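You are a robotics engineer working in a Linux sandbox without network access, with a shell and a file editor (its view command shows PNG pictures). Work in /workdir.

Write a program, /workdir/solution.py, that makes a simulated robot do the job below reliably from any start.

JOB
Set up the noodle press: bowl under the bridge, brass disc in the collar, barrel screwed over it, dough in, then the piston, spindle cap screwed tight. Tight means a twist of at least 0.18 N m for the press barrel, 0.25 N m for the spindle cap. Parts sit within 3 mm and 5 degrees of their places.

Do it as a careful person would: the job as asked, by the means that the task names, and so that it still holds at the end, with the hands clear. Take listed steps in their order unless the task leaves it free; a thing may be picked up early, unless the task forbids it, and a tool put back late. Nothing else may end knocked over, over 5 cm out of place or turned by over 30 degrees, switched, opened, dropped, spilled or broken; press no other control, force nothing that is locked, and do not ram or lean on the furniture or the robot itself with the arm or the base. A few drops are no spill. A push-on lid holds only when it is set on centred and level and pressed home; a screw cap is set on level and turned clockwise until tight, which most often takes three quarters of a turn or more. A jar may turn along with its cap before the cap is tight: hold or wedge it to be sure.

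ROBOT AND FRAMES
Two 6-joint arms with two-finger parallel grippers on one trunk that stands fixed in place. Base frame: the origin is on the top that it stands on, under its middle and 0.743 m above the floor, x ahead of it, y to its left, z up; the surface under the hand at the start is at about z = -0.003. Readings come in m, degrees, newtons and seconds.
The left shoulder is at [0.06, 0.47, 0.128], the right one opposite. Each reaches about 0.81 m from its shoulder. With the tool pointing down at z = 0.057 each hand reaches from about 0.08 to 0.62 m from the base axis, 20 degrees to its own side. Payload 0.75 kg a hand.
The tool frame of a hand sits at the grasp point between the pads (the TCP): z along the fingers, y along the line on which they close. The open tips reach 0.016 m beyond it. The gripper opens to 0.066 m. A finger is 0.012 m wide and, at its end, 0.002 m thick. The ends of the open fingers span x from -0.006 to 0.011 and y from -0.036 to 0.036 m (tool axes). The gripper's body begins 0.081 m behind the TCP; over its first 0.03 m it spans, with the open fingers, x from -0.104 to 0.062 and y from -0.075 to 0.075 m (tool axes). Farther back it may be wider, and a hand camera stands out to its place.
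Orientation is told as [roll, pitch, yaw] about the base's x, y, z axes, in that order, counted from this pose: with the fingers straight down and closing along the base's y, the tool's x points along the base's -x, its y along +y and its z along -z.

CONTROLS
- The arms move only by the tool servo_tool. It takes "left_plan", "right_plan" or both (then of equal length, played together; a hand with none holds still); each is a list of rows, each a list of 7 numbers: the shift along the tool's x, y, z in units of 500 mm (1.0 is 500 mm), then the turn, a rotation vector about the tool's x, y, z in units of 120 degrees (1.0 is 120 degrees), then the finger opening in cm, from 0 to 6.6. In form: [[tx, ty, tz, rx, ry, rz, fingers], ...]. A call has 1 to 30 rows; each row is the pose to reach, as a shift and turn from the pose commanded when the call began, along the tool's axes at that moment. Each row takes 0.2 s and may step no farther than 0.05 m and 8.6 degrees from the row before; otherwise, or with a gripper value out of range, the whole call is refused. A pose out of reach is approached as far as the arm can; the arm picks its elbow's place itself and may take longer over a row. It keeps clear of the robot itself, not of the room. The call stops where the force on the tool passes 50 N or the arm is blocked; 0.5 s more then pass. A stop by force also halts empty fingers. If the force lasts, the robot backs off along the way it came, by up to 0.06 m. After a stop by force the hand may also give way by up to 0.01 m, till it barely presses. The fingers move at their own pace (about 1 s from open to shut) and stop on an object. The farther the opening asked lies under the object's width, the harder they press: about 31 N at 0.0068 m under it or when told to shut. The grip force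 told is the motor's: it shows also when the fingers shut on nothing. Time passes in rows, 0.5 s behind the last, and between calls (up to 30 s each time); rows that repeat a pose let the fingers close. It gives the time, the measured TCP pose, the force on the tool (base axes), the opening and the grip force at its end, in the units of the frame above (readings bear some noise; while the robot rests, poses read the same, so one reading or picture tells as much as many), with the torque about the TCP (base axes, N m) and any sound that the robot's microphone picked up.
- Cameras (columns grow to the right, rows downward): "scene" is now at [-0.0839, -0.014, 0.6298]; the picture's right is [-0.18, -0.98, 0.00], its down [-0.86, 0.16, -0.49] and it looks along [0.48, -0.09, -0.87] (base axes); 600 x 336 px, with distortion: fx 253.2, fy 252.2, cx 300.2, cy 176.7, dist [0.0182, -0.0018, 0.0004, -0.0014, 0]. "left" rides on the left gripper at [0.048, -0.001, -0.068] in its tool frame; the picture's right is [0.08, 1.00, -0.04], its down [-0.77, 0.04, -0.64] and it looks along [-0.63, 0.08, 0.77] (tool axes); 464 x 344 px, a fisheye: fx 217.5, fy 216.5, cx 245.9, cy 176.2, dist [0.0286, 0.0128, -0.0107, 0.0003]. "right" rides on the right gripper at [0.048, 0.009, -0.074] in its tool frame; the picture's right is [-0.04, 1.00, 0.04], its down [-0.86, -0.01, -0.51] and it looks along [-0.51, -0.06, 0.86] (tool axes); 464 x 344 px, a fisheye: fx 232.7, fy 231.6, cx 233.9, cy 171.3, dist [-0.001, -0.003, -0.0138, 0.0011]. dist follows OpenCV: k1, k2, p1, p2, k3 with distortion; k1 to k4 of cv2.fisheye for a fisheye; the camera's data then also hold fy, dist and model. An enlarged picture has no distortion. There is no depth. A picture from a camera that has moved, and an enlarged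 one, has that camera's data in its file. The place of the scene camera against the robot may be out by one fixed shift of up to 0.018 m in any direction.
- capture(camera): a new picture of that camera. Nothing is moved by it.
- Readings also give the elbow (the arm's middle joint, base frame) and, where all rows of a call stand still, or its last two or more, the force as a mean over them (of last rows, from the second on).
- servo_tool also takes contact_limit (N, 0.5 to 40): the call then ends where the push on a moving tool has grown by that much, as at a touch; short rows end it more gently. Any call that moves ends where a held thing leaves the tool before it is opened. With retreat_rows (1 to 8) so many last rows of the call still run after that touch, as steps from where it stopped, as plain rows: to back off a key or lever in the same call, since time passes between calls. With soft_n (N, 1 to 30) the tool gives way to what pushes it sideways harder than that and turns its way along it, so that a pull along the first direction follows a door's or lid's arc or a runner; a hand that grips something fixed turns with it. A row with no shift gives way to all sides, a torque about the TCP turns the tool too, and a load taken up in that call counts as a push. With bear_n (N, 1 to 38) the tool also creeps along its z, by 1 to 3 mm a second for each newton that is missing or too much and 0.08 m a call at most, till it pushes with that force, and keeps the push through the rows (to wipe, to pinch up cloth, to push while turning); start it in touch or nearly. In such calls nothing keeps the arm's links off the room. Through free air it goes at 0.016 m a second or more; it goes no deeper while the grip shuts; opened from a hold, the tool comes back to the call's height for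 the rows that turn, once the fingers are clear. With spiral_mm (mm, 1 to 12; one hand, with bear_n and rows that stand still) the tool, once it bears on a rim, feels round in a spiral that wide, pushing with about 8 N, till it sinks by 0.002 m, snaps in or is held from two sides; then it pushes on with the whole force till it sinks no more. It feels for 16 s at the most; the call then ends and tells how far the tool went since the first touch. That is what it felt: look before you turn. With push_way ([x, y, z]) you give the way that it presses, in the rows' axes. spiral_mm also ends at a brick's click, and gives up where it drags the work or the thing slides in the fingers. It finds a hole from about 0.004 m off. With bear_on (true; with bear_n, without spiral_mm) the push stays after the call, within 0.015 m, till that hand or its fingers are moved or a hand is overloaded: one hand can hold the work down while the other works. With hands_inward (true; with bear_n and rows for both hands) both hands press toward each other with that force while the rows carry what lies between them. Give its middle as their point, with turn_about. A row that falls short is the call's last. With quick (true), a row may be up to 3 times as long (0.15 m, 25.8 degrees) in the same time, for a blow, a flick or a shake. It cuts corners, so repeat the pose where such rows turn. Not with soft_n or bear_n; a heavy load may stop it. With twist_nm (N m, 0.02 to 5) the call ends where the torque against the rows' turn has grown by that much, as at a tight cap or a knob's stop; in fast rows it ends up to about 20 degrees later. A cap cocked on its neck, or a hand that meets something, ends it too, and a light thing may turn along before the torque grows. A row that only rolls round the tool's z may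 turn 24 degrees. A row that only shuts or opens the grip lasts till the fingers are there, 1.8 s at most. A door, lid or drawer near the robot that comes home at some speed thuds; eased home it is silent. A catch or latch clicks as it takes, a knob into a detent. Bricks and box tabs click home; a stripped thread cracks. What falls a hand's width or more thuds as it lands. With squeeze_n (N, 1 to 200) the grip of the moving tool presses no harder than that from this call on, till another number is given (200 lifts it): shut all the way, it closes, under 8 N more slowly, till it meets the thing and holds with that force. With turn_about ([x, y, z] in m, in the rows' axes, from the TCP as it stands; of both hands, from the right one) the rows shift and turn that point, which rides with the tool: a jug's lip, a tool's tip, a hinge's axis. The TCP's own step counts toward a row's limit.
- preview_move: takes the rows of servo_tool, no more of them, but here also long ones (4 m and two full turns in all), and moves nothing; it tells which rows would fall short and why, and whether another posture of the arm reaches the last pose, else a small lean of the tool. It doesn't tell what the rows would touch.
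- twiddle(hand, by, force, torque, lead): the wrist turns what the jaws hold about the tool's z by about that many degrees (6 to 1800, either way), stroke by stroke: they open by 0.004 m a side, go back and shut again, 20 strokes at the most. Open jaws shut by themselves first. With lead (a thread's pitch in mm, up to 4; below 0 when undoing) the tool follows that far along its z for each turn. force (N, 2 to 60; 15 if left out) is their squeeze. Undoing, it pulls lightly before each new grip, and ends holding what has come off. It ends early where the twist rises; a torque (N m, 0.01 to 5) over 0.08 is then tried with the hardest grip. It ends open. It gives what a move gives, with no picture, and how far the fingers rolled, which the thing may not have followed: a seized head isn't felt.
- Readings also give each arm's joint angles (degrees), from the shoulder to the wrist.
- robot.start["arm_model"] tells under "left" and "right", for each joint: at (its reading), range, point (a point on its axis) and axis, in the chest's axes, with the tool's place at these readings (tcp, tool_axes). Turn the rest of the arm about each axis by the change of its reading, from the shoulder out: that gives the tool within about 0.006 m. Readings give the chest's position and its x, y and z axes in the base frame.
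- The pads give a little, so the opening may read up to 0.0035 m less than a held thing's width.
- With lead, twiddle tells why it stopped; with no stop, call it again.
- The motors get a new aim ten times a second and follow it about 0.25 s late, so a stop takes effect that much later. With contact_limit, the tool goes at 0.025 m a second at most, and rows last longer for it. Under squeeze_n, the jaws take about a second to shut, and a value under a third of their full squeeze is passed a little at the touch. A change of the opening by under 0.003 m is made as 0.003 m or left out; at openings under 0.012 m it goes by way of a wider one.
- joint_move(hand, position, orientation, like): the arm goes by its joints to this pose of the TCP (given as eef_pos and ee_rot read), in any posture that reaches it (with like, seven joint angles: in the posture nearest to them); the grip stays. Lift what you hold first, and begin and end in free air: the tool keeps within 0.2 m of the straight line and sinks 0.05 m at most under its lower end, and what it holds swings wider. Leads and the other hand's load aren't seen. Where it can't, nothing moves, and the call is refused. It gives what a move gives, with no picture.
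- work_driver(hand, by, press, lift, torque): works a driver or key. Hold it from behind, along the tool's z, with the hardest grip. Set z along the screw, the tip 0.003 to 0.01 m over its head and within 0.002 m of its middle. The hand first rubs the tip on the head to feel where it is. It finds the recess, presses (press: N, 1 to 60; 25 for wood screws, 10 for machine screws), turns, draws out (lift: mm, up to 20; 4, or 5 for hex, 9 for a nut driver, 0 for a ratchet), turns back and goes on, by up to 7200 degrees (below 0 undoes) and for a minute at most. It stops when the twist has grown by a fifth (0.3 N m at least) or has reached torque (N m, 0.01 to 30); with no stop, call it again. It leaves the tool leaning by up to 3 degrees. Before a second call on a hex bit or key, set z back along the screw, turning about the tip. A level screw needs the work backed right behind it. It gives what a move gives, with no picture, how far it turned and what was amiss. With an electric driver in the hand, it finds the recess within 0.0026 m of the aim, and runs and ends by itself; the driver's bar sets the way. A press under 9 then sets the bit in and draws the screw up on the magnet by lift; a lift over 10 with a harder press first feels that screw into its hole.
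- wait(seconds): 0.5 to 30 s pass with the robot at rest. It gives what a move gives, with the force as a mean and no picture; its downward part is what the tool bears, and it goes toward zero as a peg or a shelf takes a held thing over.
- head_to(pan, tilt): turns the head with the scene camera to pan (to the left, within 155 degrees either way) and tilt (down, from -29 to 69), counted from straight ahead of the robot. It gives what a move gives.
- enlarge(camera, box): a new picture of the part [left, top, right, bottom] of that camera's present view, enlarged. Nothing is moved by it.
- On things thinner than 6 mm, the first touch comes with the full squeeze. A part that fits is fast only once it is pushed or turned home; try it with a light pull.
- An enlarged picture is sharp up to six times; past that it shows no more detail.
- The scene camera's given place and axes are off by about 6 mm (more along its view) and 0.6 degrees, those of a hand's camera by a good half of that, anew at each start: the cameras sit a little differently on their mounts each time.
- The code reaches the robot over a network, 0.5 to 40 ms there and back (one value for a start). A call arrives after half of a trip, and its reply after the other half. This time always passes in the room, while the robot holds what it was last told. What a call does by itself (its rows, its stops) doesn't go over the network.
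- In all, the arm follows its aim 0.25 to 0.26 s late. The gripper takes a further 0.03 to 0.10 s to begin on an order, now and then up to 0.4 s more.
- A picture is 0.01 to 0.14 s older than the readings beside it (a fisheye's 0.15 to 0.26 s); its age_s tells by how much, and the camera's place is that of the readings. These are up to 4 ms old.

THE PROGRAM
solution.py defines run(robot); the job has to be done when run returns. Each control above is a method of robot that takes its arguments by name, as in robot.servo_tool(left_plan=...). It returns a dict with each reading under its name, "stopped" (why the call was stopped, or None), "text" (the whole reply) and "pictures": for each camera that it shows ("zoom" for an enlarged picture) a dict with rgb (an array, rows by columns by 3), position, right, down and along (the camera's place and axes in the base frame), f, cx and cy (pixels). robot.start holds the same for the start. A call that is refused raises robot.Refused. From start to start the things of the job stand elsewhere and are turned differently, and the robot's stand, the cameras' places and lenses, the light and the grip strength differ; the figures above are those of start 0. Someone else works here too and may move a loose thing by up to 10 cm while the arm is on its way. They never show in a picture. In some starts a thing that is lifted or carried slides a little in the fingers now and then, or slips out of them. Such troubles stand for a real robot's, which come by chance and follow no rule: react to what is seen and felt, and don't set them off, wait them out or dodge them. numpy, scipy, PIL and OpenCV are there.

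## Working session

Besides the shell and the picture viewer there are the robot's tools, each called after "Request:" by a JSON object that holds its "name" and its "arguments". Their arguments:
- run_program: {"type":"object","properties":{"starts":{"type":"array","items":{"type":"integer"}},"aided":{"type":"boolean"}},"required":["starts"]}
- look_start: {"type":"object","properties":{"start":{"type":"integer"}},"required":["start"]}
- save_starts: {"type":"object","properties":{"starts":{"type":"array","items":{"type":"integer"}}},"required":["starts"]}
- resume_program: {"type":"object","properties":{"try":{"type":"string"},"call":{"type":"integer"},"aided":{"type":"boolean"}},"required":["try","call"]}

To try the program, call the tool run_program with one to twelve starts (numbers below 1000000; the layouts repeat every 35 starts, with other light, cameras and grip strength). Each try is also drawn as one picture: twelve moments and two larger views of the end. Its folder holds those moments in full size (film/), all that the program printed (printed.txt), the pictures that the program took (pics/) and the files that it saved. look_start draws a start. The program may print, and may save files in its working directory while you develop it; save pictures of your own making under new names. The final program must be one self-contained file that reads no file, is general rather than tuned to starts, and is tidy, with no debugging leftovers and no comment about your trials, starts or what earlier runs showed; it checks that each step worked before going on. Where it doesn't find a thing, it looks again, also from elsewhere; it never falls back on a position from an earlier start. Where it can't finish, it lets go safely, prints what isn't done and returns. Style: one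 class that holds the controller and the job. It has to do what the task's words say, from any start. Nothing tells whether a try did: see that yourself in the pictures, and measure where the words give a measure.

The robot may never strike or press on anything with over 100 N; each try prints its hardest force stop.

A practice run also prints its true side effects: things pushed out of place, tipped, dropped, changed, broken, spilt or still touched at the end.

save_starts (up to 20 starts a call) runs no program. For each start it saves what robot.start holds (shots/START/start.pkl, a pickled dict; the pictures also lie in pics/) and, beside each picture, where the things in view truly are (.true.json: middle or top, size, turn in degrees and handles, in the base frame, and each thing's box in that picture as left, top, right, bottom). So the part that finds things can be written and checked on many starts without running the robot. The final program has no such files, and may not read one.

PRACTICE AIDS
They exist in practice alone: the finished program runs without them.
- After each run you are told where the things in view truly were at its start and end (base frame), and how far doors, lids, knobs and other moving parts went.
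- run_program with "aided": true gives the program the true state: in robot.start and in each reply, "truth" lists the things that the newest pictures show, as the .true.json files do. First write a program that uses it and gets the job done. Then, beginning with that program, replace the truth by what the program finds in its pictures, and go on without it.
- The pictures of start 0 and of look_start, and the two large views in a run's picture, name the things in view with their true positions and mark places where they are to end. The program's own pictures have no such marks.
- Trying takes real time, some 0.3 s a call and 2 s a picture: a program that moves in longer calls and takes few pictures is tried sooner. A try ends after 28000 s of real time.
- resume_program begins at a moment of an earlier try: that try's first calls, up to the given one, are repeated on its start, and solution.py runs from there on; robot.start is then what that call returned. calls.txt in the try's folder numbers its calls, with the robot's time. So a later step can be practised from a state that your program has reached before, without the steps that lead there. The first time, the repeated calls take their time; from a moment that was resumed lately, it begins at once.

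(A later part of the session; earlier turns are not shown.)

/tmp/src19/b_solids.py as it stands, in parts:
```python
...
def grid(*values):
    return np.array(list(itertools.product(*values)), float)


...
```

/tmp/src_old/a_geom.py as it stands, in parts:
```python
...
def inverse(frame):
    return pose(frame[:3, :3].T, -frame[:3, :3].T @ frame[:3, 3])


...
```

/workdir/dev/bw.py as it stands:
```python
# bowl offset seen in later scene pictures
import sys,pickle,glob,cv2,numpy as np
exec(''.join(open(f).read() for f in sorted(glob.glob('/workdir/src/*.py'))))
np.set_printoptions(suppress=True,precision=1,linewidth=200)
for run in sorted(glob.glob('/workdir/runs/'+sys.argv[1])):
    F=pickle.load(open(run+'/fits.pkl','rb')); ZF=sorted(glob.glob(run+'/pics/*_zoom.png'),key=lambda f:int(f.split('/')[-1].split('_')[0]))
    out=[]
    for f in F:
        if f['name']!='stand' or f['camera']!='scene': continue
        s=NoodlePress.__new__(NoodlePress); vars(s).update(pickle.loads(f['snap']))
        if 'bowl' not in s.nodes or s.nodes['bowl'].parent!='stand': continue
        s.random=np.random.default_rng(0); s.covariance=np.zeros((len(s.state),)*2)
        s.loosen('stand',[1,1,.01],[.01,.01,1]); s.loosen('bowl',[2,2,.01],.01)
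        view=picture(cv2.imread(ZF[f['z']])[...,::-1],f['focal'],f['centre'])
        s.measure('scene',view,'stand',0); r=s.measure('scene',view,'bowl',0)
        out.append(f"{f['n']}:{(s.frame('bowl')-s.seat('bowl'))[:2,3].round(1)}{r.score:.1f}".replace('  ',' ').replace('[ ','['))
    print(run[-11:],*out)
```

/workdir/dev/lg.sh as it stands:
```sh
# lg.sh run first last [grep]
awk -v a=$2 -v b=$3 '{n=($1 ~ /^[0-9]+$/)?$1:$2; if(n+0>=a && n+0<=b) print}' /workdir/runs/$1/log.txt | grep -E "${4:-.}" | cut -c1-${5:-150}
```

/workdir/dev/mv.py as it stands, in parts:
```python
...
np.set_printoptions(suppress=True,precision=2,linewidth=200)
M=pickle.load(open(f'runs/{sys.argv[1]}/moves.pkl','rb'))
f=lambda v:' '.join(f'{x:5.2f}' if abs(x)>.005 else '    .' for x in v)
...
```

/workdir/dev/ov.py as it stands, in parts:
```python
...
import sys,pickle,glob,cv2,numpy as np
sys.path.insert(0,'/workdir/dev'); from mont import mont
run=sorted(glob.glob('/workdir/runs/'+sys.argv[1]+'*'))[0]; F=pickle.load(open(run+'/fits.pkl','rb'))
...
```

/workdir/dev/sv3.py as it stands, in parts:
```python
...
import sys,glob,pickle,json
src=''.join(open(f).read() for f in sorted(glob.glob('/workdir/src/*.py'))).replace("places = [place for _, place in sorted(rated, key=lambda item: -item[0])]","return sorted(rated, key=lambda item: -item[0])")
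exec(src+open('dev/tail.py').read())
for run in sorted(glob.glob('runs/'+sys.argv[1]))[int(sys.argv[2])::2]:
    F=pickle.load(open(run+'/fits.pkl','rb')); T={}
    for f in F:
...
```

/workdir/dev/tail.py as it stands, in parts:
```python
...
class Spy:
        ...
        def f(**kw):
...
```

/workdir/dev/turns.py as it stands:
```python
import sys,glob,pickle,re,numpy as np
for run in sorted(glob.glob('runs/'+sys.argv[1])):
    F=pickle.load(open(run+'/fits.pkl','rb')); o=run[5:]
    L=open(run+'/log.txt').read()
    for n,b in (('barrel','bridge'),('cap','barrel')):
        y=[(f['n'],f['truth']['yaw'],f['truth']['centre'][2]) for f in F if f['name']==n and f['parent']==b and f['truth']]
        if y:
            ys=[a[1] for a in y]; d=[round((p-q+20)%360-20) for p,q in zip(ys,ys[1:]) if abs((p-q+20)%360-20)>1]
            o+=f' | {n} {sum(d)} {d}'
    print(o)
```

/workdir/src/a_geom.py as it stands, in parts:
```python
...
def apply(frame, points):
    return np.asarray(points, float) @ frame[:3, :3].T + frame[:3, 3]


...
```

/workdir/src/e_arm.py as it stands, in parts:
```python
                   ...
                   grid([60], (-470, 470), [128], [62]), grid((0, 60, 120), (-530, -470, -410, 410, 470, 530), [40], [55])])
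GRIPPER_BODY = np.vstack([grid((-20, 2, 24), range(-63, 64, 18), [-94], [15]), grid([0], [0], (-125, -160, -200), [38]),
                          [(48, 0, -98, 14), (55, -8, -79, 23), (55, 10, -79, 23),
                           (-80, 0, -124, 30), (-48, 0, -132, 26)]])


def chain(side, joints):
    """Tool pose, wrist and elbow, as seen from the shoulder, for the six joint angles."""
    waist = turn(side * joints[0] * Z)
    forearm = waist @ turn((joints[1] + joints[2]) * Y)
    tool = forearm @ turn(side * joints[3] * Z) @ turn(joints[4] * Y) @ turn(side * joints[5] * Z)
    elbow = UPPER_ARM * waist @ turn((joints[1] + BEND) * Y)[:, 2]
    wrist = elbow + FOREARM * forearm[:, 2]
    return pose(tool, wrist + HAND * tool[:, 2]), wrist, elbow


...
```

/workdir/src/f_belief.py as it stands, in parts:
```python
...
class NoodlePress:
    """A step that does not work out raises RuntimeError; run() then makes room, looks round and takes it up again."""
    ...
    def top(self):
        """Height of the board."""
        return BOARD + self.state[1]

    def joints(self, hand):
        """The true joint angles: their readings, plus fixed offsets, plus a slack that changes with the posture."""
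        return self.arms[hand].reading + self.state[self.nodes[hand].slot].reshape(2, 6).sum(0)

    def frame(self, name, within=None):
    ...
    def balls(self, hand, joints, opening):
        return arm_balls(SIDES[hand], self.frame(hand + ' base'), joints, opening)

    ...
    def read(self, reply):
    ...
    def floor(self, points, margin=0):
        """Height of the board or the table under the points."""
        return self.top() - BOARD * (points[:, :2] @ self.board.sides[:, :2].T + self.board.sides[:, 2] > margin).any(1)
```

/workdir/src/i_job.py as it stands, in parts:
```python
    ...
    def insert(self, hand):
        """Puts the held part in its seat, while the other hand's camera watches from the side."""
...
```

Request:
{"name": "run_program", "arguments": {"starts": [27,28,30,31,32,33,61,51,57,47,36,48], "aided": true}}

```text
start 27: the program ran to its end; ended at 997 s after 691 calls; force stops 0; side effects: none; picture: runs/031_start27/film.png
truly, at the start (base frame, m): noodle press stand middle [0.189, 0.042, 0.052], turned 84.0 degrees; blue-rimmed bowl middle [0.176, -0.198, 0.028], turned 113.0 degrees; press bridge middle [0.31, -0.167, 0.014], turned -77.0 degrees; brass noodle disc middle [0.459, -0.1, 0.013], turned -162.0 degrees; rice dough roll middle [0.446, 0.144, 0.027], turned -109.0 degrees; green piston middle [0.153, 0.31, 0.017], turned 107.0 degrees; press barrel middle [0.309, 0.272, 0.032], turned 76.0 degrees; spindle cap middle [0.465, 0.33, 0.021], turned 109.0 degrees; blue board middle [0.302, -0.003, 0.001], turned 91.0 degrees; slotted steel disc middle [0.4, 0.082, 0.013], turned 91.0 degrees
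truly, at the end (base frame, m): noodle press stand middle [0.189, 0.042, 0.052], turned 84.0 degrees; blue-rimmed bowl middle [0.19, 0.042, 0.041], turned 107.0 degrees; press bridge middle [0.189, 0.042, 0.084], turned -97.0 degrees; brass noodle disc middle [0.189, 0.042, 0.094], turned -138.0 degrees; rice dough roll middle [0.187, 0.04, 0.123], turned -129.0 degrees; green piston middle [0.191, 0.042, 0.157], turned 22.0 degrees; press barrel middle [0.189, 0.042, 0.131], turned 153.0 degrees; spindle cap middle [0.189, 0.042, 0.219], turned 132.0 degrees; red gift box left inner wall middle [0.446, 0.773, -0.002], turned to -0.0 degrees (shut 90.0, open 0.0); slotted steel disc middle [0.4, 0.083, 0.013], turned 91.0 degrees
truly, parts that move: red gift box left inner wall turns from 90 (shut) to 0 (open) degrees: -0 at the start, -0 to -0 on the way, -0 at the end
Setback: the bowl is not where it was
The noodle press is set up.

start 28: the program ran to its end; ended at 1118 s after 785 calls; force stops 0; side effects: none; picture: runs/031_start28/film.png
truly, at the start (base frame, m): noodle press stand middle [0.197, -0.013, 0.052], turned 19.0 degrees; blue-rimmed bowl middle [0.194, -0.272, 0.029], turned 19.0 degrees; press bridge middle [0.4, -0.267, 0.016], turned 178.0 degrees; brass noodle disc middle [0.47, -0.155, 0.015], turned -34.0 degrees; rice dough roll middle [0.187, 0.199, 0.029], turned -14.0 degrees; green piston middle [0.404, 0.217, 0.019], turned 13.0 degrees; press barrel middle [0.388, 0.31, 0.034], turned 67.0 degrees; spindle cap middle [0.301, 0.226, 0.027], turned 6.0 degrees; blue board middle [0.319, -0.008, 0.002], turned 86.0 degrees; slotted steel disc middle [0.419, 0.066, 0.015], turned 86.0 degrees
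truly, at the end (base frame, m): noodle press stand middle [0.197, -0.012, 0.052], turned 19.0 degrees; blue-rimmed bowl middle [0.197, -0.012, 0.042], turned 100.0 degrees; press bridge middle [0.196, -0.012, 0.084], turned -162.0 degrees; brass noodle disc middle [0.195, -0.012, 0.094], turned -2.0 degrees; rice dough roll middle [0.197, -0.014, 0.123], turned -25.0 degrees; green piston middle [0.194, -0.012, 0.156], turned -42.0 degrees; press barrel middle [0.195, -0.012, 0.131], turned -153.0 degrees; spindle cap middle [0.193, -0.012, 0.218], turned -134.0 degrees; red gift box left inner wall middle [0.461, 0.693, -0.001], turned to -0.0 degrees (shut 90.0, open 0.0); red gift box left wall top middle [0.464, 0.725, -0.001], turned to -0.0 degrees (shut 90.0, open 0.0); red gift box left back ear middle [0.392, 0.777, -0.001], turned to 0.0 degrees (shut 90.0, open 0.0); red gift box left outer wall middle [0.467, 0.758, -0.001], turned to -0.0 degrees (shut 90.0, open 0.0); red gift box left lid wing middle [0.315, 0.793, -0.001], turned to 0.0 degrees (shut 90.0, open 0.0)
truly, parts that move: red gift box left inner wall turns from 90 (shut) to 0 (open) degrees: -0 at the start, -0 to -0 on the way, -0 at the end; red gift box left wall top turns from 90 (shut) to 0 (open) degrees: -0 at the start, -0 to -0 on the way, -0 at the end; red gift box left back ear turns from 90 (shut) to 0 (open) degrees: 0 at the start, 0 to 0 on the way, 0 at the end; red gift box left outer wall turns from 90 (shut) to 0 (open) degrees: -0 at the start, -0 to -0 on the way, -0 at the end; red gift box left lid wing turns from 90 (shut) to 0 (open) degrees: 0 at the start, 0 to 0 on the way, 0 at the end
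The noodle press is set up.

start 30: the program ran to its end; ended at 1121 s after 775 calls; force stops 0; side effects: none; picture: runs/031_start30/film.png
truly, at the start (base frame, m): noodle press stand middle [0.2, -0.079, 0.046], turned -159.0 degrees; blue-rimmed bowl middle [0.279, -0.377, 0.023], turned 101.0 degrees; press bridge middle [0.422, -0.179, 0.011], turned 52.0 degrees; brass noodle disc middle [0.508, -0.324, 0.009], turned 142.0 degrees; rice dough roll middle [0.311, 0.093, 0.023], turned 57.0 degrees; green piston middle [0.411, 0.192, 0.013], turned 38.0 degrees; press barrel middle [0.127, 0.152, 0.024], turned -118.0 degrees; spindle cap middle [0.269, 0.292, 0.017], turned -155.0 degrees; blue board middle [0.331, -0.101, -0.003], turned 94.0 degrees; slotted steel disc middle [0.419, -0.01, 0.009], turned 94.0 degrees
truly, at the end (base frame, m): noodle press stand middle [0.2, -0.081, 0.046], turned -159.0 degrees; blue-rimmed bowl middle [0.2, -0.079, 0.036], turned 107.0 degrees; press bridge middle [0.199, -0.081, 0.077], turned 20.0 degrees; brass noodle disc middle [0.199, -0.081, 0.087], turned 176.0 degrees; rice dough roll middle [0.195, -0.081, 0.115], turned 71.0 degrees; green piston middle [0.197, -0.081, 0.148], turned 9.0 degrees; press barrel middle [0.198, -0.081, 0.123], turned -54.0 degrees; spindle cap middle [0.196, -0.081, 0.208], turned -11.0 degrees; red gift box left inner wall middle [0.392, 0.677, -0.006], turned to -0.0 degrees (shut 90.0, open 0.0); red gift box left wall top middle [0.391, 0.709, -0.006], turned to -0.0 degrees (shut 90.0, open 0.0); red gift box left outer wall middle [0.391, 0.741, -0.006], turned to -0.0 degrees (shut 90.0, open 0.0); red gift box left back ear middle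 [0.314, 0.753, -0.006], turned to 0.0 degrees (shut 90.0, open 0.0); red gift box left lid wing middle [0.236, 0.76, -0.006], turned to 0.0 degrees (shut 90.0, open 0.0); red gift box left front ear middle [0.468, 0.754, -0.006], turned to -0.0 degrees (shut 90.0, open 0.0); blue board middle [0.331, -0.102, -0.003], turned 94.0 degrees
truly, parts that move: red gift box left inner wall turns from 90 (shut) to 0 (open) degrees: -0 at the start, -0 to -0 on the way, -0 at the end; red gift box left wall top turns from 90 (shut) to 0 (open) degrees: -0 at the start, -0 to -0 on the way, -0 at the end; red gift box left outer wall turns from 90 (shut) to 0 (open) degrees: -0 at the start, -0 to -0 on the way, -0 at the end; red gift box left back ear turns from 90 (shut) to 0 (open) degrees: 0 at the start, 0 to 0 on the way, 0 at the end; red gift box left lid wing turns from 90 (shut) to 0 (open) degrees: 0 at the start, 0 to 0 on the way, 0 at the end; red gift box left front ear turns from 90 (shut) to 0 (open) degrees: -0 at the start, -0 to -0 on the way, -0 at the end
Setback: the bowl is not where it was
Setback: the fingers have met something
Setback: the fingers have met something
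The noodle press is set up.

start 31: the program ran to its end; ended at 1065 s after 737 calls; force stops 0; side effects: none; picture: runs/031_start31/film.png
truly, at the start (base frame, m): noodle press stand middle [0.241, 0.05, 0.055], turned -106.0 degrees; blue-rimmed bowl middle [0.218, -0.3, 0.031], turned 161.0 degrees; press bridge middle [0.387, -0.228, 0.018], turned -49.0 degrees; brass noodle disc middle [0.373, 0.012, 0.017], turned 73.0 degrees; rice dough roll middle [0.533, -0.029, 0.019], turned 85.0 degrees; green piston middle [0.438, 0.272, 0.021], turned -126.0 degrees; press barrel middle [0.325, 0.205, 0.036], turned 70.0 degrees; spindle cap middle [0.335, 0.336, 0.026], turned 114.0 degrees; blue board middle [0.315, -0.005, 0.005], turned 89.0 degrees; slotted steel disc middle [0.411, 0.076, 0.017], turned 89.0 degrees
truly, at the end (base frame, m): noodle press stand middle [0.241, 0.05, 0.055], turned -106.0 degrees; blue-rimmed bowl middle [0.241, 0.052, 0.045], turned -144.0 degrees; press bridge middle [0.241, 0.051, 0.086], turned 73.0 degrees; brass noodle disc middle [0.242, 0.051, 0.096], turned 56.0 degrees; green piston middle [0.241, 0.051, 0.157], turned -162.0 degrees; press barrel middle [0.241, 0.051, 0.132], turned 106.0 degrees; spindle cap middle [0.241, 0.051, 0.217], turned 32.0 degrees; red gift box left inner wall middle [0.395, 0.76, 0.001], turned to -0.0 degrees (shut 90.0, open 0.0); red gift box left wall top middle [0.395, 0.792, 0.001], turned to -0.0 degrees (shut 90.0, open 0.0); slotted steel disc middle [0.411, 0.076, 0.017], turned 89.0 degrees
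truly, parts that move: red gift box left inner wall turns from 90 (shut) to 0 (open) degrees: -0 at the start, -0 to -0 on the way, -0 at the end; red gift box left wall top turns from 90 (shut) to 0 (open) degrees: -0 at the start, -0 to -0 on the way, -0 at the end
The noodle press is set up.

start 32: the program ran to its end; ended at 1199 s after 825 calls; force stops 0; side effects: none; picture: runs/031_start32/film.png
truly, at the start (base frame, m): noodle press stand middle [0.236, 0.04, 0.048], turned 4.0 degrees; blue-rimmed bowl middle [0.119, -0.168, 0.014], turned -35.0 degrees; press bridge middle [0.398, -0.216, 0.01], turned 173.0 degrees; brass noodle disc middle [0.426, 0.283, 0.008], turned -113.0 degrees; rice dough roll middle [0.339, 0.261, 0.023], turned -81.0 degrees; green piston middle [0.391, -0.033, 0.013], turned -84.0 degrees; press barrel middle [0.253, 0.371, 0.024], turned 168.0 degrees; spindle cap middle [0.328, 0.182, 0.021], turned -119.0 degrees; blue board middle [0.316, 0.009, -0.004], turned 91.0 degrees; slotted steel disc middle [0.408, 0.093, 0.008], turned 91.0 degrees
truly, at the end (base frame, m): noodle press stand middle [0.237, 0.041, 0.048], turned 4.0 degrees; blue-rimmed bowl middle [0.237, 0.042, 0.037], turned -14.0 degrees; press bridge middle [0.238, 0.041, 0.08], turned -177.0 degrees; brass noodle disc middle [0.239, 0.041, 0.09], turned -155.0 degrees; rice dough roll middle [0.24, 0.042, 0.12], turned -124.0 degrees; green piston middle [0.238, 0.042, 0.153], turned -105.0 degrees; press barrel middle [0.238, 0.041, 0.128], turned -1.0 degrees; spindle cap middle [0.238, 0.041, 0.216], turned -42.0 degrees; red gift box left inner wall middle [0.395, 0.761, -0.007], turned to -0.0 degrees (shut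 90.0, open 0.0); slotted steel disc middle [0.409, 0.093, 0.008], turned 91.0 degrees; red gift box left wall top middle [0.394, 0.792, -0.007], turned to -0.0 degrees (shut 90.0, open 0.0)
truly, parts that move: red gift box left inner wall turns from 90 (shut) to 0 (open) degrees: -0 at the start, -0 to -0 on the way, -0 at the end; red gift box left wall top turns from 90 (shut) to 0 (open) degrees: -0 at the start, -0 to -0 on the way, -0 at the end; red gift box left back ear turns from 90 (shut) to 0 (open) degrees: 0 at the start, 0 to 0 on the way, 0 at the end; red gift box left outer wall turns from 90 (shut) to 0 (open) degrees: -0 at the start, -0 to -0 on the way, -0 at the end; red gift box left lid wing turns from 90 (shut) to 0 (open) degrees: 0 at the start, 0 to 0 on the way, 0 at the end
Setback: the fingers have met something
Setback: the piston is not where it was
The noodle press is set up.

start 33: the program ran to its end; ended at 1050 s after 735 calls; force stops 0; side effects: none; picture: runs/031_start33/film.png
truly, at the start (base frame, m): noodle press stand middle [0.295, -0.023, 0.047], turned 89.0 degrees; blue-rimmed bowl middle [0.217, -0.285, 0.023], turned -164.0 degrees; press bridge middle [0.401, -0.269, 0.01], turned 90.0 degrees; brass noodle disc middle [0.159, -0.147, 0.008], turned 46.0 degrees; rice dough roll middle [0.248, 0.272, 0.022], turned 69.0 degrees; green piston middle [0.334, 0.3, 0.013], turned 170.0 degrees; press barrel middle [0.39, 0.151, 0.028], turned -116.0 degrees; spindle cap middle [0.176, 0.064, 0.015], turned 106.0 degrees; blue board middle [0.334, -0.037, -0.004], turned 84.0 degrees; slotted steel disc middle [0.441, 0.037, 0.008], turned 84.0 degrees
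truly, at the end (base frame, m): noodle press stand middle [0.295, -0.024, 0.047], turned 89.0 degrees; blue-rimmed bowl middle [0.296, -0.025, 0.036], turned -135.0 degrees; press bridge middle [0.296, -0.023, 0.078], turned 88.0 degrees; brass noodle disc middle [0.296, -0.024, 0.088], turned 28.0 degrees; rice dough roll middle [0.295, -0.026, 0.117], turned 55.0 degrees; green piston middle [0.295, -0.024, 0.15], turned 137.0 degrees; press barrel middle [0.296, -0.023, 0.125], turned 41.0 degrees; spindle cap middle [0.296, -0.023, 0.211], turned 28.0 degrees; red gift box left inner wall middle [0.416, 0.67, -0.007], turned to -0.0 degrees (shut 90.0, open 0.0); red gift box left wall top middle [0.416, 0.702, -0.007], turned to -0.0 degrees (shut 90.0, open 0.0); red gift box left back ear middle [0.339, 0.746, -0.007], turned to 0.0 degrees (shut 90.0, open 0.0); red gift box left outer wall middle [0.416, 0.735, -0.007], turned to -0.0 degrees (shut 90.0, open 0.0); red gift box left lid wing middle [0.26, 0.753, -0.007], turned to 0.0 degrees (shut 90.0, open 0.0); red gift box left front ear middle [0.493, 0.747, -0.007], turned to -0.0 degrees (shut 90.0, open 0.0)
truly, parts that move: red gift box left inner wall turns from 90 (shut) to 0 (open) degrees: -0 at the start, -0 to -0 on the way, -0 at the end; red gift box left wall top turns from 90 (shut) to 0 (open) degrees: -0 at the start, -0 to -0 on the way, -0 at the end; red gift box left outer wall turns from 90 (shut) to 0 (open) degrees: -0 at the start, -0 to -0 on the way, -0 at the end; red gift box left back ear turns from 90 (shut) to 0 (open) degrees: 0 at the start, 0 to 0 on the way, 0 at the end; red gift box left lid wing turns from 90 (shut) to 0 (open) degrees: 0 at the start, 0 to 0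 on the way, 0 at the end; red gift box left front ear turns from 90 (shut) to 0 (open) degrees: -0 at the start, -0 to -0 on the way, -0 at the end
The noodle press is set up.

start 61: the simulator could not run this start; take another

start 51: the program ran to its end; ended at 1174 s after 809 calls; force stops 0; side effects: none; picture: runs/031_start51/film.png
truly, at the start (base frame, m): noodle press stand middle [0.196, -0.033, 0.045], turned 11.0 degrees; blue-rimmed bowl middle [0.162, -0.268, 0.022], turned 56.0 degrees; press bridge middle [0.377, -0.114, 0.009], turned -120.0 degrees; brass noodle disc middle [0.295, -0.226, 0.008], turned -163.0 degrees; rice dough roll middle [0.448, 0.011, 0.022], turned 41.0 degrees; green piston middle [0.348, 0.221, 0.012], turned 162.0 degrees; press barrel middle [0.096, 0.092, 0.023], turned 109.0 degrees; spindle cap middle [0.157, 0.326, 0.015], turned 61.0 degrees; slotted steel disc middle [0.379, 0.07, 0.008], turned 94.0 degrees; blue board middle [0.292, -0.02, -0.004], turned 94.0 degrees
truly, at the end (base frame, m): noodle press stand middle [0.196, -0.033, 0.045], turned 11.0 degrees; blue-rimmed bowl middle [0.196, -0.033, 0.035], turned 33.0 degrees; press bridge middle [0.197, -0.034, 0.075], turned -169.0 degrees; brass noodle disc middle [0.196, -0.034, 0.085], turned -146.0 degrees; green piston middle [0.197, -0.034, 0.144], turned 137.0 degrees; press barrel middle [0.197, -0.034, 0.12], turned -51.0 degrees; spindle cap middle [0.197, -0.034, 0.202], turned -88.0 degrees; red gift box left inner wall middle [0.327, 0.695, -0.007], turned to -0.0 degrees (shut 90.0, open 0.0); red gift box left wall top middle [0.325, 0.727, -0.007], turned to -0.0 degrees (shut 90.0, open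 0.0); red gift box left outer wall middle [0.323, 0.76, -0.007], turned to -0.0 degrees (shut 90.0, open 0.0); red gift box left back ear middle [0.246, 0.768, -0.007], turned to 0.0 degrees (shut 90.0, open 0.0); red gift box left front ear middle [0.4, 0.776, -0.007], turned to -0.0 degrees (shut 90.0, open 0.0)
truly, parts that move: red gift box left inner wall turns from 90 (shut) to 0 (open) degrees: -0 at the start, -0 to -0 on the way, -0 at the end; red gift box left wall top turns from 90 (shut) to 0 (open) degrees: -0 at the start, -0 to -0 on the way, -0 at the end; red gift box left outer wall turns from 90 (shut) to 0 (open) degrees: -0 at the start, -0 to -0 on the way, -0 at the end; red gift box left back ear turns from 90 (shut) to 0 (open) degrees: 0 at the start, 0 to 0 on the way, 0 at the end; red gift box left front ear turns from 90 (shut) to 0 (open) degrees: -0 at the start, -0 to -0 on the way, -0 at the end; red gift box left lid wing turns from 90 (shut) to 0 (open) degrees: 0 at the start, 0 to 0 on the way, 0 at the end
Setback: stopped in row 7 (right hand): the held thing left the tool; the commanded pose is now the measured one
Setback: the fingers have met something
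The noodle press is set up.

start 57: the program ran to its end; ended at 1051 s after 710 calls; force stops 0; side effects: none; picture: runs/031_start57/film.png
truly, at the start (base frame, m): noodle press stand middle [0.163, 0.074, 0.05], turned -74.0 degrees; blue-rimmed bowl middle [0.169, -0.159, 0.026], turned 8.0 degrees; press bridge middle [0.383, -0.201, 0.014], turned -72.0 degrees; brass noodle disc middle [0.475, -0.209, 0.012], turned 46.0 degrees; rice dough roll middle [0.3, -0.204, 0.026], turned -88.0 degrees; green piston middle [0.392, 0.26, 0.016], turned 147.0 degrees; press barrel middle [0.288, 0.125, 0.031], turned -156.0 degrees; spindle cap middle [0.265, 0.272, 0.024], turned -84.0 degrees; slotted steel disc middle [0.38, 0.038, 0.012], turned 97.0 degrees; blue board middle [0.293, -0.055, 0.0], turned 97.0 degrees
truly, at the end (base frame, m): noodle press stand middle [0.162, 0.073, 0.05], turned -75.0 degrees; blue-rimmed bowl middle [0.164, 0.073, 0.04], turned -21.0 degrees; press bridge middle [0.162, 0.072, 0.081], turned -76.0 degrees; brass noodle disc middle [0.163, 0.073, 0.091], turned 91.0 degrees; rice dough roll middle [0.16, 0.074, 0.119], turned -50.0 degrees; green piston middle [0.162, 0.072, 0.152], turned 105.0 degrees; press barrel middle [0.162, 0.072, 0.127], turned 75.0 degrees; spindle cap middle [0.162, 0.072, 0.212], turned 85.0 degrees; red gift box left inner wall middle [0.283, 0.73, -0.003], turned to -0.0 degrees (shut 90.0, open 0.0); red gift box left wall top middle [0.28, 0.762, -0.003], turned to -0.0 degrees (shut 90.0, open 0.0); red gift box left outer wall middle [0.277, 0.795, -0.003], turned to -0.0 degrees (shut 90.0, open 0.0)
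truly, parts that move: red gift box left inner wall turns from 90 (shut) to 0 (open) degrees: -0 at the start, -0 to -0 on the way, -0 at the end; red gift box left outer wall turns from 90 (shut) to 0 (open) degrees: -0 at the start, -0 to -0 on the way, -0 at the end; red gift box left front ear turns from 90 (shut) to 0 (open) degrees: -0 at the start, -0 to -0 on the way, -0 at the end; red gift box left wall top turns from 90 (shut) to 0 (open) degrees: -0 at the start, -0 to -0 on the way, -0 at the end
Setback: stopped in row 7 (left hand): the held thing left the tool; the commanded pose is now the measured one
The noodle press is set up.

start 47: the program ran to its end; ended at 1125 s after 763 calls; force stops 0; side effects: none; picture: runs/031_start47/film.png
truly, at the start (base frame, m): noodle press stand middle [0.181, 0.026, 0.046], turned -174.0 degrees; blue-rimmed bowl middle [0.299, -0.259, 0.023], turned 119.0 degrees; press bridge middle [0.406, -0.183, 0.01], turned -68.0 degrees; brass noodle disc middle [0.39, -0.027, 0.008], turned -138.0 degrees; rice dough roll middle [0.425, 0.206, 0.023], turned 160.0 degrees; green piston middle [0.459, -0.106, 0.013], turned 115.0 degrees; press barrel middle [0.256, 0.191, 0.028], turned 139.0 degrees; spindle cap middle [0.125, 0.278, 0.019], turned -91.0 degrees; blue board middle [0.303, -0.008, -0.004], turned 98.0 degrees; slotted steel disc middle [0.388, 0.085, 0.008], turned 98.0 degrees
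truly, at the end (base frame, m): noodle press stand middle [0.18, 0.028, 0.046], turned -174.0 degrees; blue-rimmed bowl middle [0.181, 0.029, 0.036], turned -144.0 degrees; press bridge middle [0.18, 0.028, 0.078], turned 6.0 degrees; brass noodle disc middle [0.18, 0.028, 0.088], turned -118.0 degrees; rice dough roll middle [0.177, 0.028, 0.117], turned 109.0 degrees; green piston middle [0.178, 0.027, 0.151], turned 156.0 degrees; press barrel middle [0.179, 0.028, 0.126], turned 2.0 degrees; spindle cap middle [0.178, 0.027, 0.213], turned -44.0 degrees; red gift box left inner wall middle [0.364, 0.776, -0.007], turned to -0.0 degrees (shut 90.0, open 0.0); red gift box left wall top middle [0.363, 0.808, -0.007], turned to -0.0 degrees (shut 90.0, open 0.0); slotted steel disc middle [0.388, 0.086, 0.008], turned 98.0 degrees
truly, parts that move: red gift box left inner wall turns from 90 (shut) to 0 (open) degrees: -0 at the start, -0 to -0 on the way, -0 at the end; red gift box left wall top turns from 90 (shut) to 0 (open) degrees: -0 at the start, -0 to -0 on the way, -0 at the end
Setback: stopped in row 7 (left hand): the held thing left the tool; the commanded pose is now the measured one
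The noodle press is set up.

start 36: the program ran to its end; ended at 1142 s after 802 calls; force stops 0; side effects: none; picture: runs/031_start36/film.png
truly, at the start (base frame, m): noodle press stand middle [0.252, 0.051, 0.05], turned 90.0 degrees; blue-rimmed bowl middle [0.144, -0.114, 0.027], turned -72.0 degrees; press bridge middle [0.382, -0.127, 0.015], turned -159.0 degrees; brass noodle disc middle [0.474, 0.186, 0.013], turned -20.0 degrees; rice dough roll middle [0.453, 0.009, 0.027], turned 37.0 degrees; green piston middle [0.155, 0.186, 0.017], turned 126.0 degrees; press barrel middle [0.281, 0.522, 0.023], turned 95.0 degrees; spindle cap middle [0.144, 0.312, 0.02], turned -92.0 degrees; blue board middle [0.304, 0.063, 0.001], turned 84.0 degrees; slotted steel disc middle [0.412, 0.135, 0.013], turned 84.0 degrees
truly, at the end (base frame, m): noodle press stand middle [0.252, 0.052, 0.05], turned 90.0 degrees; blue-rimmed bowl middle [0.251, 0.053, 0.04], turned -87.0 degrees; press bridge middle [0.252, 0.052, 0.08], turned -91.0 degrees; brass noodle disc middle [0.252, 0.051, 0.09], turned -66.0 degrees; rice dough roll middle [0.252, 0.052, 0.118], turned 17.0 degrees; green piston middle [0.253, 0.051, 0.15], turned 141.0 degrees; press barrel middle [0.252, 0.052, 0.125], turned 106.0 degrees; spindle cap middle [0.252, 0.052, 0.208], turned -35.0 degrees; slotted steel disc middle [0.412, 0.135, 0.013], turned 84.0 degrees; red gift box left inner wall middle [0.43, 0.779, -0.002], turned to -0.0 degrees (shut 90.0, open 0.0)
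truly, parts that move: red gift box left inner wall turns from 90 (shut) to 0 (open) degrees: -0 at the start, -0 to -0 on the way, -0 at the end; red gift box left wall top turns from 90 (shut) to 0 (open) degrees: -0 at the start, -0 to -0 on the way, -0 at the end; red gift box left back ear turns from 90 (shut) to 0 (open) degrees: 0 at the start, 0 to 0 on the way, 0 at the end; red gift box left lid wing turns from 90 (shut) to 0 (open) degrees: 0 at the start, 0 to 0 on the way, 0 at the end; red gift box left outer wall turns from 90 (shut) to 0 (open) degrees: -0 at the start, -0 to -0 on the way, -0 at the end; red gift box left front ear turns from 90 (shut) to 0 (open) degrees: -0 at the start, -0 to -0 on the way, -0 at the end; red gift box lid turns from 90 (shut) to 0 (open) degrees: -0 at the start, -0 to -0 on the way, -0 at the end
Setback: stopped in row 7 (left hand): the held thing left the tool; the commanded pose is now the measured one
Setback: the fingers have met something
The noodle press is set up.

start 48: the program ran to its end; ended at 1075 s after 758 calls; force stops 0; side effects: none; picture: runs/031_start48/film.png
truly, at the start (base frame, m): noodle press stand middle [0.271, 0.019, 0.049], turned 53.0 degrees; blue-rimmed bowl middle [0.264, -0.263, 0.027], turned -4.0 degrees; press bridge middle [0.414, -0.227, 0.014], turned -65.0 degrees; brass noodle disc middle [0.154, -0.223, 0.013], turned -74.0 degrees; rice dough roll middle [0.437, 0.343, 0.015], turned -7.0 degrees; green piston middle [0.452, 0.157, 0.017], turned 5.0 degrees; press barrel middle [0.328, 0.346, 0.021], turned 83.0 degrees; spindle cap middle [0.278, 0.161, 0.03], turned 8.0 degrees; blue board middle [0.314, -0.038, 0.001], turned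 83.0 degrees; slotted steel disc middle [0.419, 0.031, 0.013], turned 83.0 degrees
truly, at the end (base frame, m): noodle press stand middle [0.271, 0.02, 0.049], turned 53.0 degrees; blue-rimmed bowl middle [0.272, 0.021, 0.039], turned 35.0 degrees; press bridge middle [0.271, 0.019, 0.079], turned -128.0 degrees; rice dough roll middle [0.269, 0.018, 0.116], turned -83.0 degrees; green piston middle [0.271, 0.019, 0.147], turned -17.0 degrees; press barrel middle [0.271, 0.019, 0.123], turned 6.0 degrees; spindle cap middle [0.271, 0.019, 0.205], turned -75.0 degrees; red gift box left inner wall middle [0.467, 0.707, -0.002], turned to -0.0 degrees (shut 90.0, open 0.0); red gift box left wall top middle [0.47, 0.739, -0.002], turned to -0.0 degrees (shut 90.0, open 0.0); red gift box left back ear middle [0.399, 0.792, -0.002], turned to 0.0 degrees (shut 90.0, open 0.0); red gift box left outer wall middle [0.474, 0.772, -0.002], turned to -0.0 degrees (shut 90.0, open 0.0)
truly, parts that move: red gift box left inner wall turns from 90 (shut) to 0 (open) degrees: -0 at the start, -0 to -0 on the way, -0 at the end; red gift box left wall top turns from 90 (shut) to 0 (open) degrees: -0 at the start, -0 to -0 on the way, -0 at the end; red gift box left back ear turns from 90 (shut) to 0 (open) degrees: 0 at the start, 0 to 0 on the way, 0 at the end; red gift box left outer wall turns from 90 (shut) to 0 (open) degrees: -0 at the start, -0 to -0 on the way, -0 at the end; red gift box left lid wing turns from 90 (shut) to 0 (open) degrees: 0 at the start, 0 to 0 on the way, 0 at the end; red gift box left front ear turns from 90 (shut) to 0 (open) degrees: -0 at the start, -0 to -0 on the way, -0 at the end
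The noodle press is set up.
```

```bash
cd /workdir; python3 dev/turns.py '031*' | cut -c1-200; python3 dev/bw.py '031*' | awk '{print $1, $(NF-1), $NF}'; grep SETBACK runs/031*/log.txt | cut -c10-170
```

```text
031_start27 | barrel 606 [330, 276] | cap 605 [209, 180, 184, 32]
031_start28 | barrel 832 [329, 330, 173] | cap 832 [172, 181, 179, 180, 120]
031_start30 | barrel 749 [329, 331, 89] | cap 749 [245, 180, 180, 144]
031_start31 | barrel 688 [331, 332, 25] | cap 688 [190, 181, 176, 141]
031_start32 | barrel 785 [329, 329, 127] | cap 786 [216, 180, 180, 181, 29]
031_start33 | barrel 706 [332, 330, 44] | cap 706 [258, 179, 180, 89]
031_start36 | barrel 756 [329, 327, 100] | cap 756 [186, 180, 179, 184, 27]
031_start47 | barrel 743 [330, 329, 84] | cap 742 [178, 180, 179, 180, 25]
031_start48 | barrel 768 [330, 330, 108] | cap 768 [158, 182, 182, 181, 65]
031_start51 | barrel 797 [330, 329, 138] | cap 796 [213, 178, 181, 178, 46]
031_start57 | barrel 638 [330, 308] | cap 637 [200, 180, 176, 81]
031_start27 486:[-0.4 -0.6]0.7
031_start28 520:[-1.8 -0.6]0.9
031_start30 546:[-0.7 1.3]0.8
031_start31 517:[0.1 1.3]0.6
031_start32 570:[-0.3 0.5]0.9
031_start33 510:[-0.6 -1.3]0.6
031_start36 1. ]0.6
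031_start47 519:[1.8 1.1]0.9
031_start48 506:[1.1 0.7]0.7
031_start51 552:[-1.2 -0.6]0.9
031_start57 502:[0.6 0.1]0.8
start27/log.txt:== 57 t123.1 SETBACK the bowl is not where it was pick grasp sight
start30/log.txt:== 58 t124.2 SETBACK the bowl is not where it was pick grasp sight
start30/log.txt:== 196 t319.6 SETBACK the fingers have met something pick grasp approach expect
start30/log.txt:== 509 t770.9 SETBACK the fingers have met something pick grasp approach expect
start32/log.txt:== 198 t333.9 SETBACK the fingers have met something pick grasp approach expect
start32/log.txt:== 482 t727.7 SETBACK the piston is not where it was pick grasp sight
start36/log.txt:== 154 t266.4 SETBACK stopped in row 7 (left hand): the held thing left the tool pick reach move send expect
start36/log.txt:== 525 t783.2 SETBACK the fingers have met something pick grasp approach expect
start47/log.txt:== 475 t741.9 SETBACK stopped in row 7 (left hand): the held thing left the tool pick reach move send expect
start51/log.txt:== 152 t273.7 SETBACK stopped in row 7 (right hand): the held thing left the tool insert carry travel move send expect
start51/log.txt:== 211 t351.7 SETBACK the fingers have met something pick grasp approach expect
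start57/log.txt:== 183 t322.1 SETBACK stopped in row 7 (left hand): the held thing left the tool pick reach move send expect
```

```bash
cd /workdir && for x in 30:196 30:509 32:198 36:525 51:211; do s=${x%:*}; n=${x#*:}; echo "# $x"; sh dev/lg.sh 031_start$s $((n-3)) $((n+1)) 'move|look|route' 150; sh dev/lg.sh 031_start$s $((n+1)) $((n+10)) 'look scene (barrel|cap)' 150; done
```

```text
# 30:196
 193 move left n1 t315.2 [12. -6. -11.] miss [-1.4 0.9 -0.8 -0. -0. -0.2] F [-1. -1. 2.] w 65.9
 194 look left barrel sc 0.77 sh 1.00 odd 0 [0.3 -0.4 -0.1 0.1 0. 0.1] err [-5.9 -3.2 -1.2] tilt 99.9/100
 195 move left n7 t317.7 [10. -3. -5.] miss [0.9 -0.6 -0.9 -0.2 0.1 0.1] F [-1. -2. 1.] w 65.9
 196 move left n6 t319.6 [17. -4. -11.] miss [-8.4 -2.1 4.9 0.5 0.3 -2.] F [-5. 5. 25.] w 65.9
 202 look scene barrel sc 0.75 sh 1.00 odd 2 [-0.4 0.1 0.6 -0.9 -0.4 0.4] err [-5.8 -2.7 -1.1] tilt 99.4/100
 205 look scene cap sc 0.64 sh 1.00 odd 0 [0.4 0.1 -1. 0.1 0. 0.] err [-5.7 -1.9 -2.2] tilt 108.8/109
# 30:509
 506 look left cap sc 0.67 sh 0.82 odd 1 [0.1 0.1 -1.3 0.3 0.6 0.2] err [-5.8 -2. -1.4] tilt 109.5/109
 507 move left n7 t766.8 [-1. -9. -3.] miss [0.6 -1. 2.1 -0. -0.5 0.1] F [-0. 1. 2.] w 22.7
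 508 move left n7 t769.0 [-1. 1. -2.] miss [0.8 0.1 0.1 -0.3 0.2 -0.2] F [2. 1. 3.] w 22.7
 509 move left n6 t770.9 [-4. -19. -11.] miss [7.7 10.1 3. 0.7 1.1 2.9] F [3. 15. 26.] w 22.7
 514 look scene cap sc 0.65 sh 1.00 odd 3 [0.9 0.4 0. -0.3 -0.7 0.6] err [-5.9 -2.2 -1.3] tilt 108.7/109
# 32:198
 195 move left n2 t329.4 [-9. -19. -11.] miss [-0.3 0.6 -1.6 0.3 0. -0.2] F [1. 0. 2.] w 65.5
 196 look left barrel sc 0.72 sh 1.00 odd 1 [0.7 0.4 0.7 0. 0.1 0.4] err [4.2 1.4 -0.1] tilt 99.7/100
 197 move left n7 t332.0 [-3. -8. -5.] miss [0.9 0.2 1.3 -0.1 0.1 0.2] F [2. 1. 3.] w 65.5
 198 move left n6 t333.9 [-8. -17. -13.] miss [4.8 4.5 2. 0.7 -0.3 1.3] F [4. 6. 17.] w 65.5
 203 look scene barrel sc 0.67 sh 1.00 odd 1 [-0.1 -0.3 0.9 0.1 -0.7 0.] err [4.5 1.4 0.] tilt 99.2/100
 206 look scene cap sc 0.73 sh 1.00 odd 0 [0.3 0.3 -1.5 -0. 0. 0.] err [4. 0.4 0.1] tilt 103.7/103
# 36:525
 522 move left n7 t777.0 [8. 5. -4.] miss [-0.5 -1.8 0.2 0.3 0.3 -0.] F [-1. 0. 3.] w 22.4
 523 move left n7 t779.1 [0. 2. -0.] miss [-0.7 1.2 0.8 -0.3 0. -0.] F [-1. -2. 2.] w 22.4
 524 move left n7 t781.3 [0. -1. -0.] miss [0.3 0.2 -0.6 -0.1 -0. -0.3] F [-1. -1. 3.] w 22.4
 525 move left n6 t783.2 [15. 11. -9.] miss [-7.2 -10.5 1.6 -0. 2.8 -1.4] F [-9. -16. 26.] w 22.4
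 531 look scene cap sc 0.74 sh 1.00 odd 1 [-0.2 -0.1 -0.5 -0.7 0.4 -0.5] err [5.9 6.7 2.2] tilt 110.4/110
# 51:211
 208 move left n2 t347.2 [-20. -12. -9.] miss [0.8 0.5 -0.9 0.3 -0.2 0.1] F [1. -1. 2.] w 62.1
 209 look left barrel sc 0.73 sh 1.00 odd 0 [0.2 -0. 0.7 0.1 -0. -0.1] err [0.6 0.1 -1.3] tilt 84.9/85
 210 move left n7 t349.8 [-8. -4. -6.] miss [0.3 0.3 1.2 -0.5 -0.3 0.] F [2. -1. 2.] w 62.1
 211 move left n6 t351.7 [-16. -9. -14.] miss [18. 0.9 10.2 0.6 0.4 3.2] F [4. 12. 32.] w 62.1
 216 look scene barrel sc 0.59 sh 1.00 odd 1 [-0.1 -0.4 0.4 0.6 -0. 0.5] err [-0. -0. -1.1] tilt 84.4/85
 219 look scene cap sc 0.66 sh 1.00 odd 0 [0. 0. 0. 0. 0. -0.] err [-0.2 1.4 0.5] tilt 96.7/97
```

```bash
cd /workdir && cat > dev/ct.py <<'E'
import sys,pickle,glob,numpy as np
exec(''.join(open(f).read() for f in sorted(glob.glob('/workdir/src/*.py'))))
np.set_printoptions(suppress=True,precision=2,linewidth=200)
for a in sys.argv[1:]:
    r,n=a.split(':'); n=int(n); r='/workdir/runs/'+r.replace('_','_start')
    M=pickle.load(open(r+'/moves.pkl','rb')); F=pickle.load(open(r+'/fits.pkl','rb'))
    i=[k for k,m in enumerate(M) if m['call']==n][0]; m=M[i]; h=m['h']
    s=NoodlePress.__new__(NoodlePress); vars(s).update(pickle.loads([f for f in F if f['n']<n][-1]['snap']))
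    s.arms[h].reading=m['q']; T=s.frame(h); f=np.subtract(m['F'],M[i-1]['F']); t=1000*np.subtract(m['M'],M[i-1]['M'])
    p=np.cross(f,t)/(f@f); top=s.top()
    q=p+f*(top-T[2,3]-p[2])/f[2]
    b=s.balls(h,s.joints(h),s.arms[h].width); g=b[:,2]-b[:,3]-s.floor(b[:,:3]); k=g.argmin()
    print(a,'up in tool',T[2,:3],'tcp',T[:3,3].round(),'top',round(top,1),'\n   contact(tool)',(T[:3,:3].T@q).round(),'world',(T[:3,3]+q).round(),'floor there',s.floor((T[:3,3]+q)[None]).round(1),'| lowest ball',apply(inverse(T),b[k,:3]).round(),b[k,3],'gap',g[k].round(1),'z',(b[k,2]-b[k,3]).round(1))
E
python3 dev/ct.py 031_30:196 031_30:509 031_32:198 031_36:525 031_51:211 029_16:208
```

```text
031_30:196 up in tool [ 0.79 -0.27 -0.55] tcp [ 96. 156.  25.] top 0.3 
   contact(tool) [-105.   13. -110.] world [-41. 219.   0.] floor there [-9.4] | lowest ball [ -80.    0. -124.] 30.0 gap 10.4 z 1.0
031_30:509 up in tool [ 0.64  0.6  -0.48] tcp [273. 302.  21.] top 0.5 
   contact(tool) [-106.  -11. -111.] world [226. 447.   1.] floor there [-9.2] | lowest ball [ -80.   -0. -124.] 30.0 gap 8.8 z -0.3
031_32:198 up in tool [ 0.79  0.22 -0.57] tcp [266. 396.  23.] top 1.1 
   contact(tool) [-114.  -22. -128.] world [322. 558.   1.] floor there [-8.6] | lowest ball [ -80.    0. -124.] 30.0 gap 9.5 z 1.0
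031_36:525 up in tool [ 0.64 -0.59 -0.49] tcp [142. 306.  27.] top 8.1 
   contact(tool) [-101.   29. -130.] world [-14. 248.   8.] floor there [-1.6] | lowest ball [ -80.    0. -124.] 30.0 gap 7.5 z 5.9
031_51:211 up in tool [ 0.79 -0.24 -0.56] tcp [132.  98.  33.] top 0.8 
   contact(tool) [-107.   26. -105.] world [263. 168.   1.] floor there [0.8] | lowest ball [ -80.   -0. -124.] 30.0 gap 8.0 z 8.8
029_16:208 up in tool [ 0.78 -0.25 -0.57] tcp [130.  98.  32.] top 1.4 
   contact(tool) [-117.   28. -119.] world [279. 173.   1.] floor there [1.4] | lowest ball [ -80.    0. -124.] 30.0 gap 8.4 z 9.9
```

```bash
cd /workdir && cat dev/plan0.py && (time python3 dev/plan0.py 0 > /tmp/p0_old.txt) 2>&1 | grep real & cd /workdir && python3 dev/plan0.py 1 > /tmp/p1_old.txt; wait; head -c 1200 /tmp/p0_old.txt
```

```text
# offline: routes for all layouts from the truth
import sys,glob,pickle,json
exec(''.join(open(f).read() for f in sorted(glob.glob('/workdir/src/*.py')))+open('dev/tail.py').read())
class Fake:
    Refused=KeyError
    def __init__(s,d): s.start=d
    def head_to(s,**k): pass
    def capture(s,**k): return s.start
def world(n):
    d=pickle.load(open(f'shots/{n}/start.pkl','rb')); T={TRUE.get(t['name'],t['name']):t for t in json.load(open(f'shots/{n}/pics/000_scene.true.json'))['things']}
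    s=NoodlePress(Fake(d)); s.state[0]=(T['bridge']['size'][0]/.170-1)*100
    for k,t in T.items():
        if k in PARTS: s.add(k,[1]*6,tpose(t))
    b=T['blue board']; s.state[1]=b['foot_top_z'][1]*1000-BOARD
    s.board.sides=ConvexHull(apply(pose(turn(b['yaw']*Z),np.array(b['centre'])*1000),grid((-500,500),(-500,500),[0])*b['size'])[:,:2]).equations
    for a in s.arms.values(): a.reading=PARKED
    return s
def scr(s,name):
    if not PARTS[name].twist: return ''
    try: h,g,b=s.plan_screwing(name)
    except RuntimeError: return '(NONE)'
    return f'({h[0]}{len(g)},{180-angle(g[0][:3,2],Z):.0f},{(180-angle(b[:3,2],Z))*np.sign(b[2,0]):.0f})'
if __name__=='__main__':
  for n in [n for n in list(range(35))+[39] if n not in(4,26)][int(sys.argv[1])::2]:
    s=world(n); o=str(n); t0=time.time()
    for name in ORDER:
        if len(sys.argv)>2: s.add(name,[1]*6,s.seat(name)); o+=scr(s,name); continue
        c,h,spot=s.route(name); o+=f' {name[:3]} {c:.1f}'+(f'{h.hand[0]}{180-angle(h.grip[:3,2],Z):.0f}' if h else '')+('' if spot is None else '*')
        s.add(name,[1]*6,s.seat(name))
        o+=scr(s,name)
    print(o,f'{time.time()-t0:.0f}s')
real	3m45.768s
0 bow 0.3r18 bri 1.7r0 dis 1.9l15 bar 2.1l45(r56,0,60) dou 1.6l30 pis 1.9l15 cap 3.5l60(r56,0,30) 10s
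2 bow 0.3r18 bri 4.4r0 dis 3.5l30 bar 4.6r75(r56,0,60) dou 2.5r30 pis 2.2r30 cap 3.5l60(r56,10,60) 10s
5 bow 0.4r18 bri 0.9r0 dis 1.0l0 bar 3.2l60(l56,0,60) dou 0.6l15 pis 1.2r15 cap 3.0l45(r56,0,30) 10s
7 bow 0.2r18 bri 2.0r0 dis 3.0l30 bar 2.2l45(r56,0,60) dou 2.6l30 pis 2.2r30 cap 3.5r60(r57,0,60) 8s
9 bow 1.1r18 bri 1.4r0 dis 0.8l0 bar 3.0l60(l56,0,60) dou 0.3l0 pis 0.5l0 cap 3.0l60(l57,0,45) 10s
11 bow 0.4r18 bri 2.5r15 dis 2.1r15 bar 2.1l45(l56,0,60) dou 0.7l15 pis 2.1l30 cap 2.9l60(l57,10,60) 9s
13 bow 0.3r18 bri 2.2r0 dis 1.6r0 bar 1.9l45(l56,0,60) dou 2.2l135 pis 1.0l15 cap 4.6l75(l56,10,60) 13s
15 bow 0.2r18 bri 2.1r15 dis 2.5r30 bar 5.1l45*(r56,0,-60) dou 1.7r30 pis 2.8l0* cap 7.0l60*(r56,10,-45) 17s
17 bow 0.4r18 bri 1.1r0 dis 1.3r15 bar 2.4l45(r56,0,60) dou 0.3l0 pis 0.5l0 cap 2.9l60(l56,0,45) 13s
19 bow 0.2r18 bri 1.1r0 dis 2.6r30 bar 3.0l45(r56,0,75) dou 0.4r0 pis 2.7r30 cap 3.2r60(r57,0,-45) 10s
21 bow 0.4r18 bri 2.0r0 dis 2.0r15 bar 2.2l45(l56,0,60) dou 0.7l15 pis 1.0l15 cap 3.6l60(r57,0,60) 16s
23 bow 0.4r18 bri 2.7r15 dis 0.7l0 bar 2.4l45(l56,0,60) dou 0.3l0 pis 
```

```bash
cd /workdir && python3 - <<'E'
import sys; sys.path.insert(0,'/workdir/dev'); from ed import *
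cut('e','GRIPPER_BODY = ','def chain(','''GRIPPER_BODY = np.vstack([grid((-20, 2, 24), range(-63, 64, 18), [-94], [15]),
                          grid((-96, -72, -48), (-10, 10), [-100], [13]), [(-80, 0, -124, 30), (-48, 0, -132, 26)],
                          [(48, 0, -98, 14), (55, -8, -79, 23), (55, 10, -79, 23)],
                          grid([0], [0], (-125, -160, -200), [38])])


''')
E
python3 dev/plan0.py 0 > /tmp/p0.txt & python3 dev/plan0.py 1 > /tmp/p1.txt; wait
cat > dev/pdiff.py <<'E'
import re
def rd(*fs): return {l.split()[0]:re.findall(r'(\w{3}) ([\d.]+|inf)(\S*)',l) for f in fs for l in open(f)}
a,b=rd('/tmp/p0_old.txt','/tmp/p1_old.txt'),rd('/tmp/p0.txt','/tmp/p1.txt')
for k in a:
    d=[f'{x[0]} {x[1]}{x[2]}->{y[1]}{y[2]}' for x,y in zip(a[k],b[k]) if float(y[1])-float(x[1])>.5 or 'NONE' in y[2] or float(y[1])>5.5]
    if d: print(k,*d)
E
python3 dev/pdiff.py
```

```text
13 bar 1.9l45(l56,0,60)->2.7l45(l56,0,60) cap 4.6l75(l56,10,60)->6.0l75(l56,10,60)
15 cap 7.0l60*(r56,10,-45)->7.0l60*(r56,10,-45)
17 bar 2.4l45(r56,0,60)->3.1l60(r56,0,60)
1 bar 5.8l90(l56,0,60)->5.8l90(l56,0,60)
3 bar 6.1r75(l56,0,60)->6.1r75(l56,0,60)
6 bar 1.8l45(l56,0,75)->3.0l60(l56,0,75)
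```

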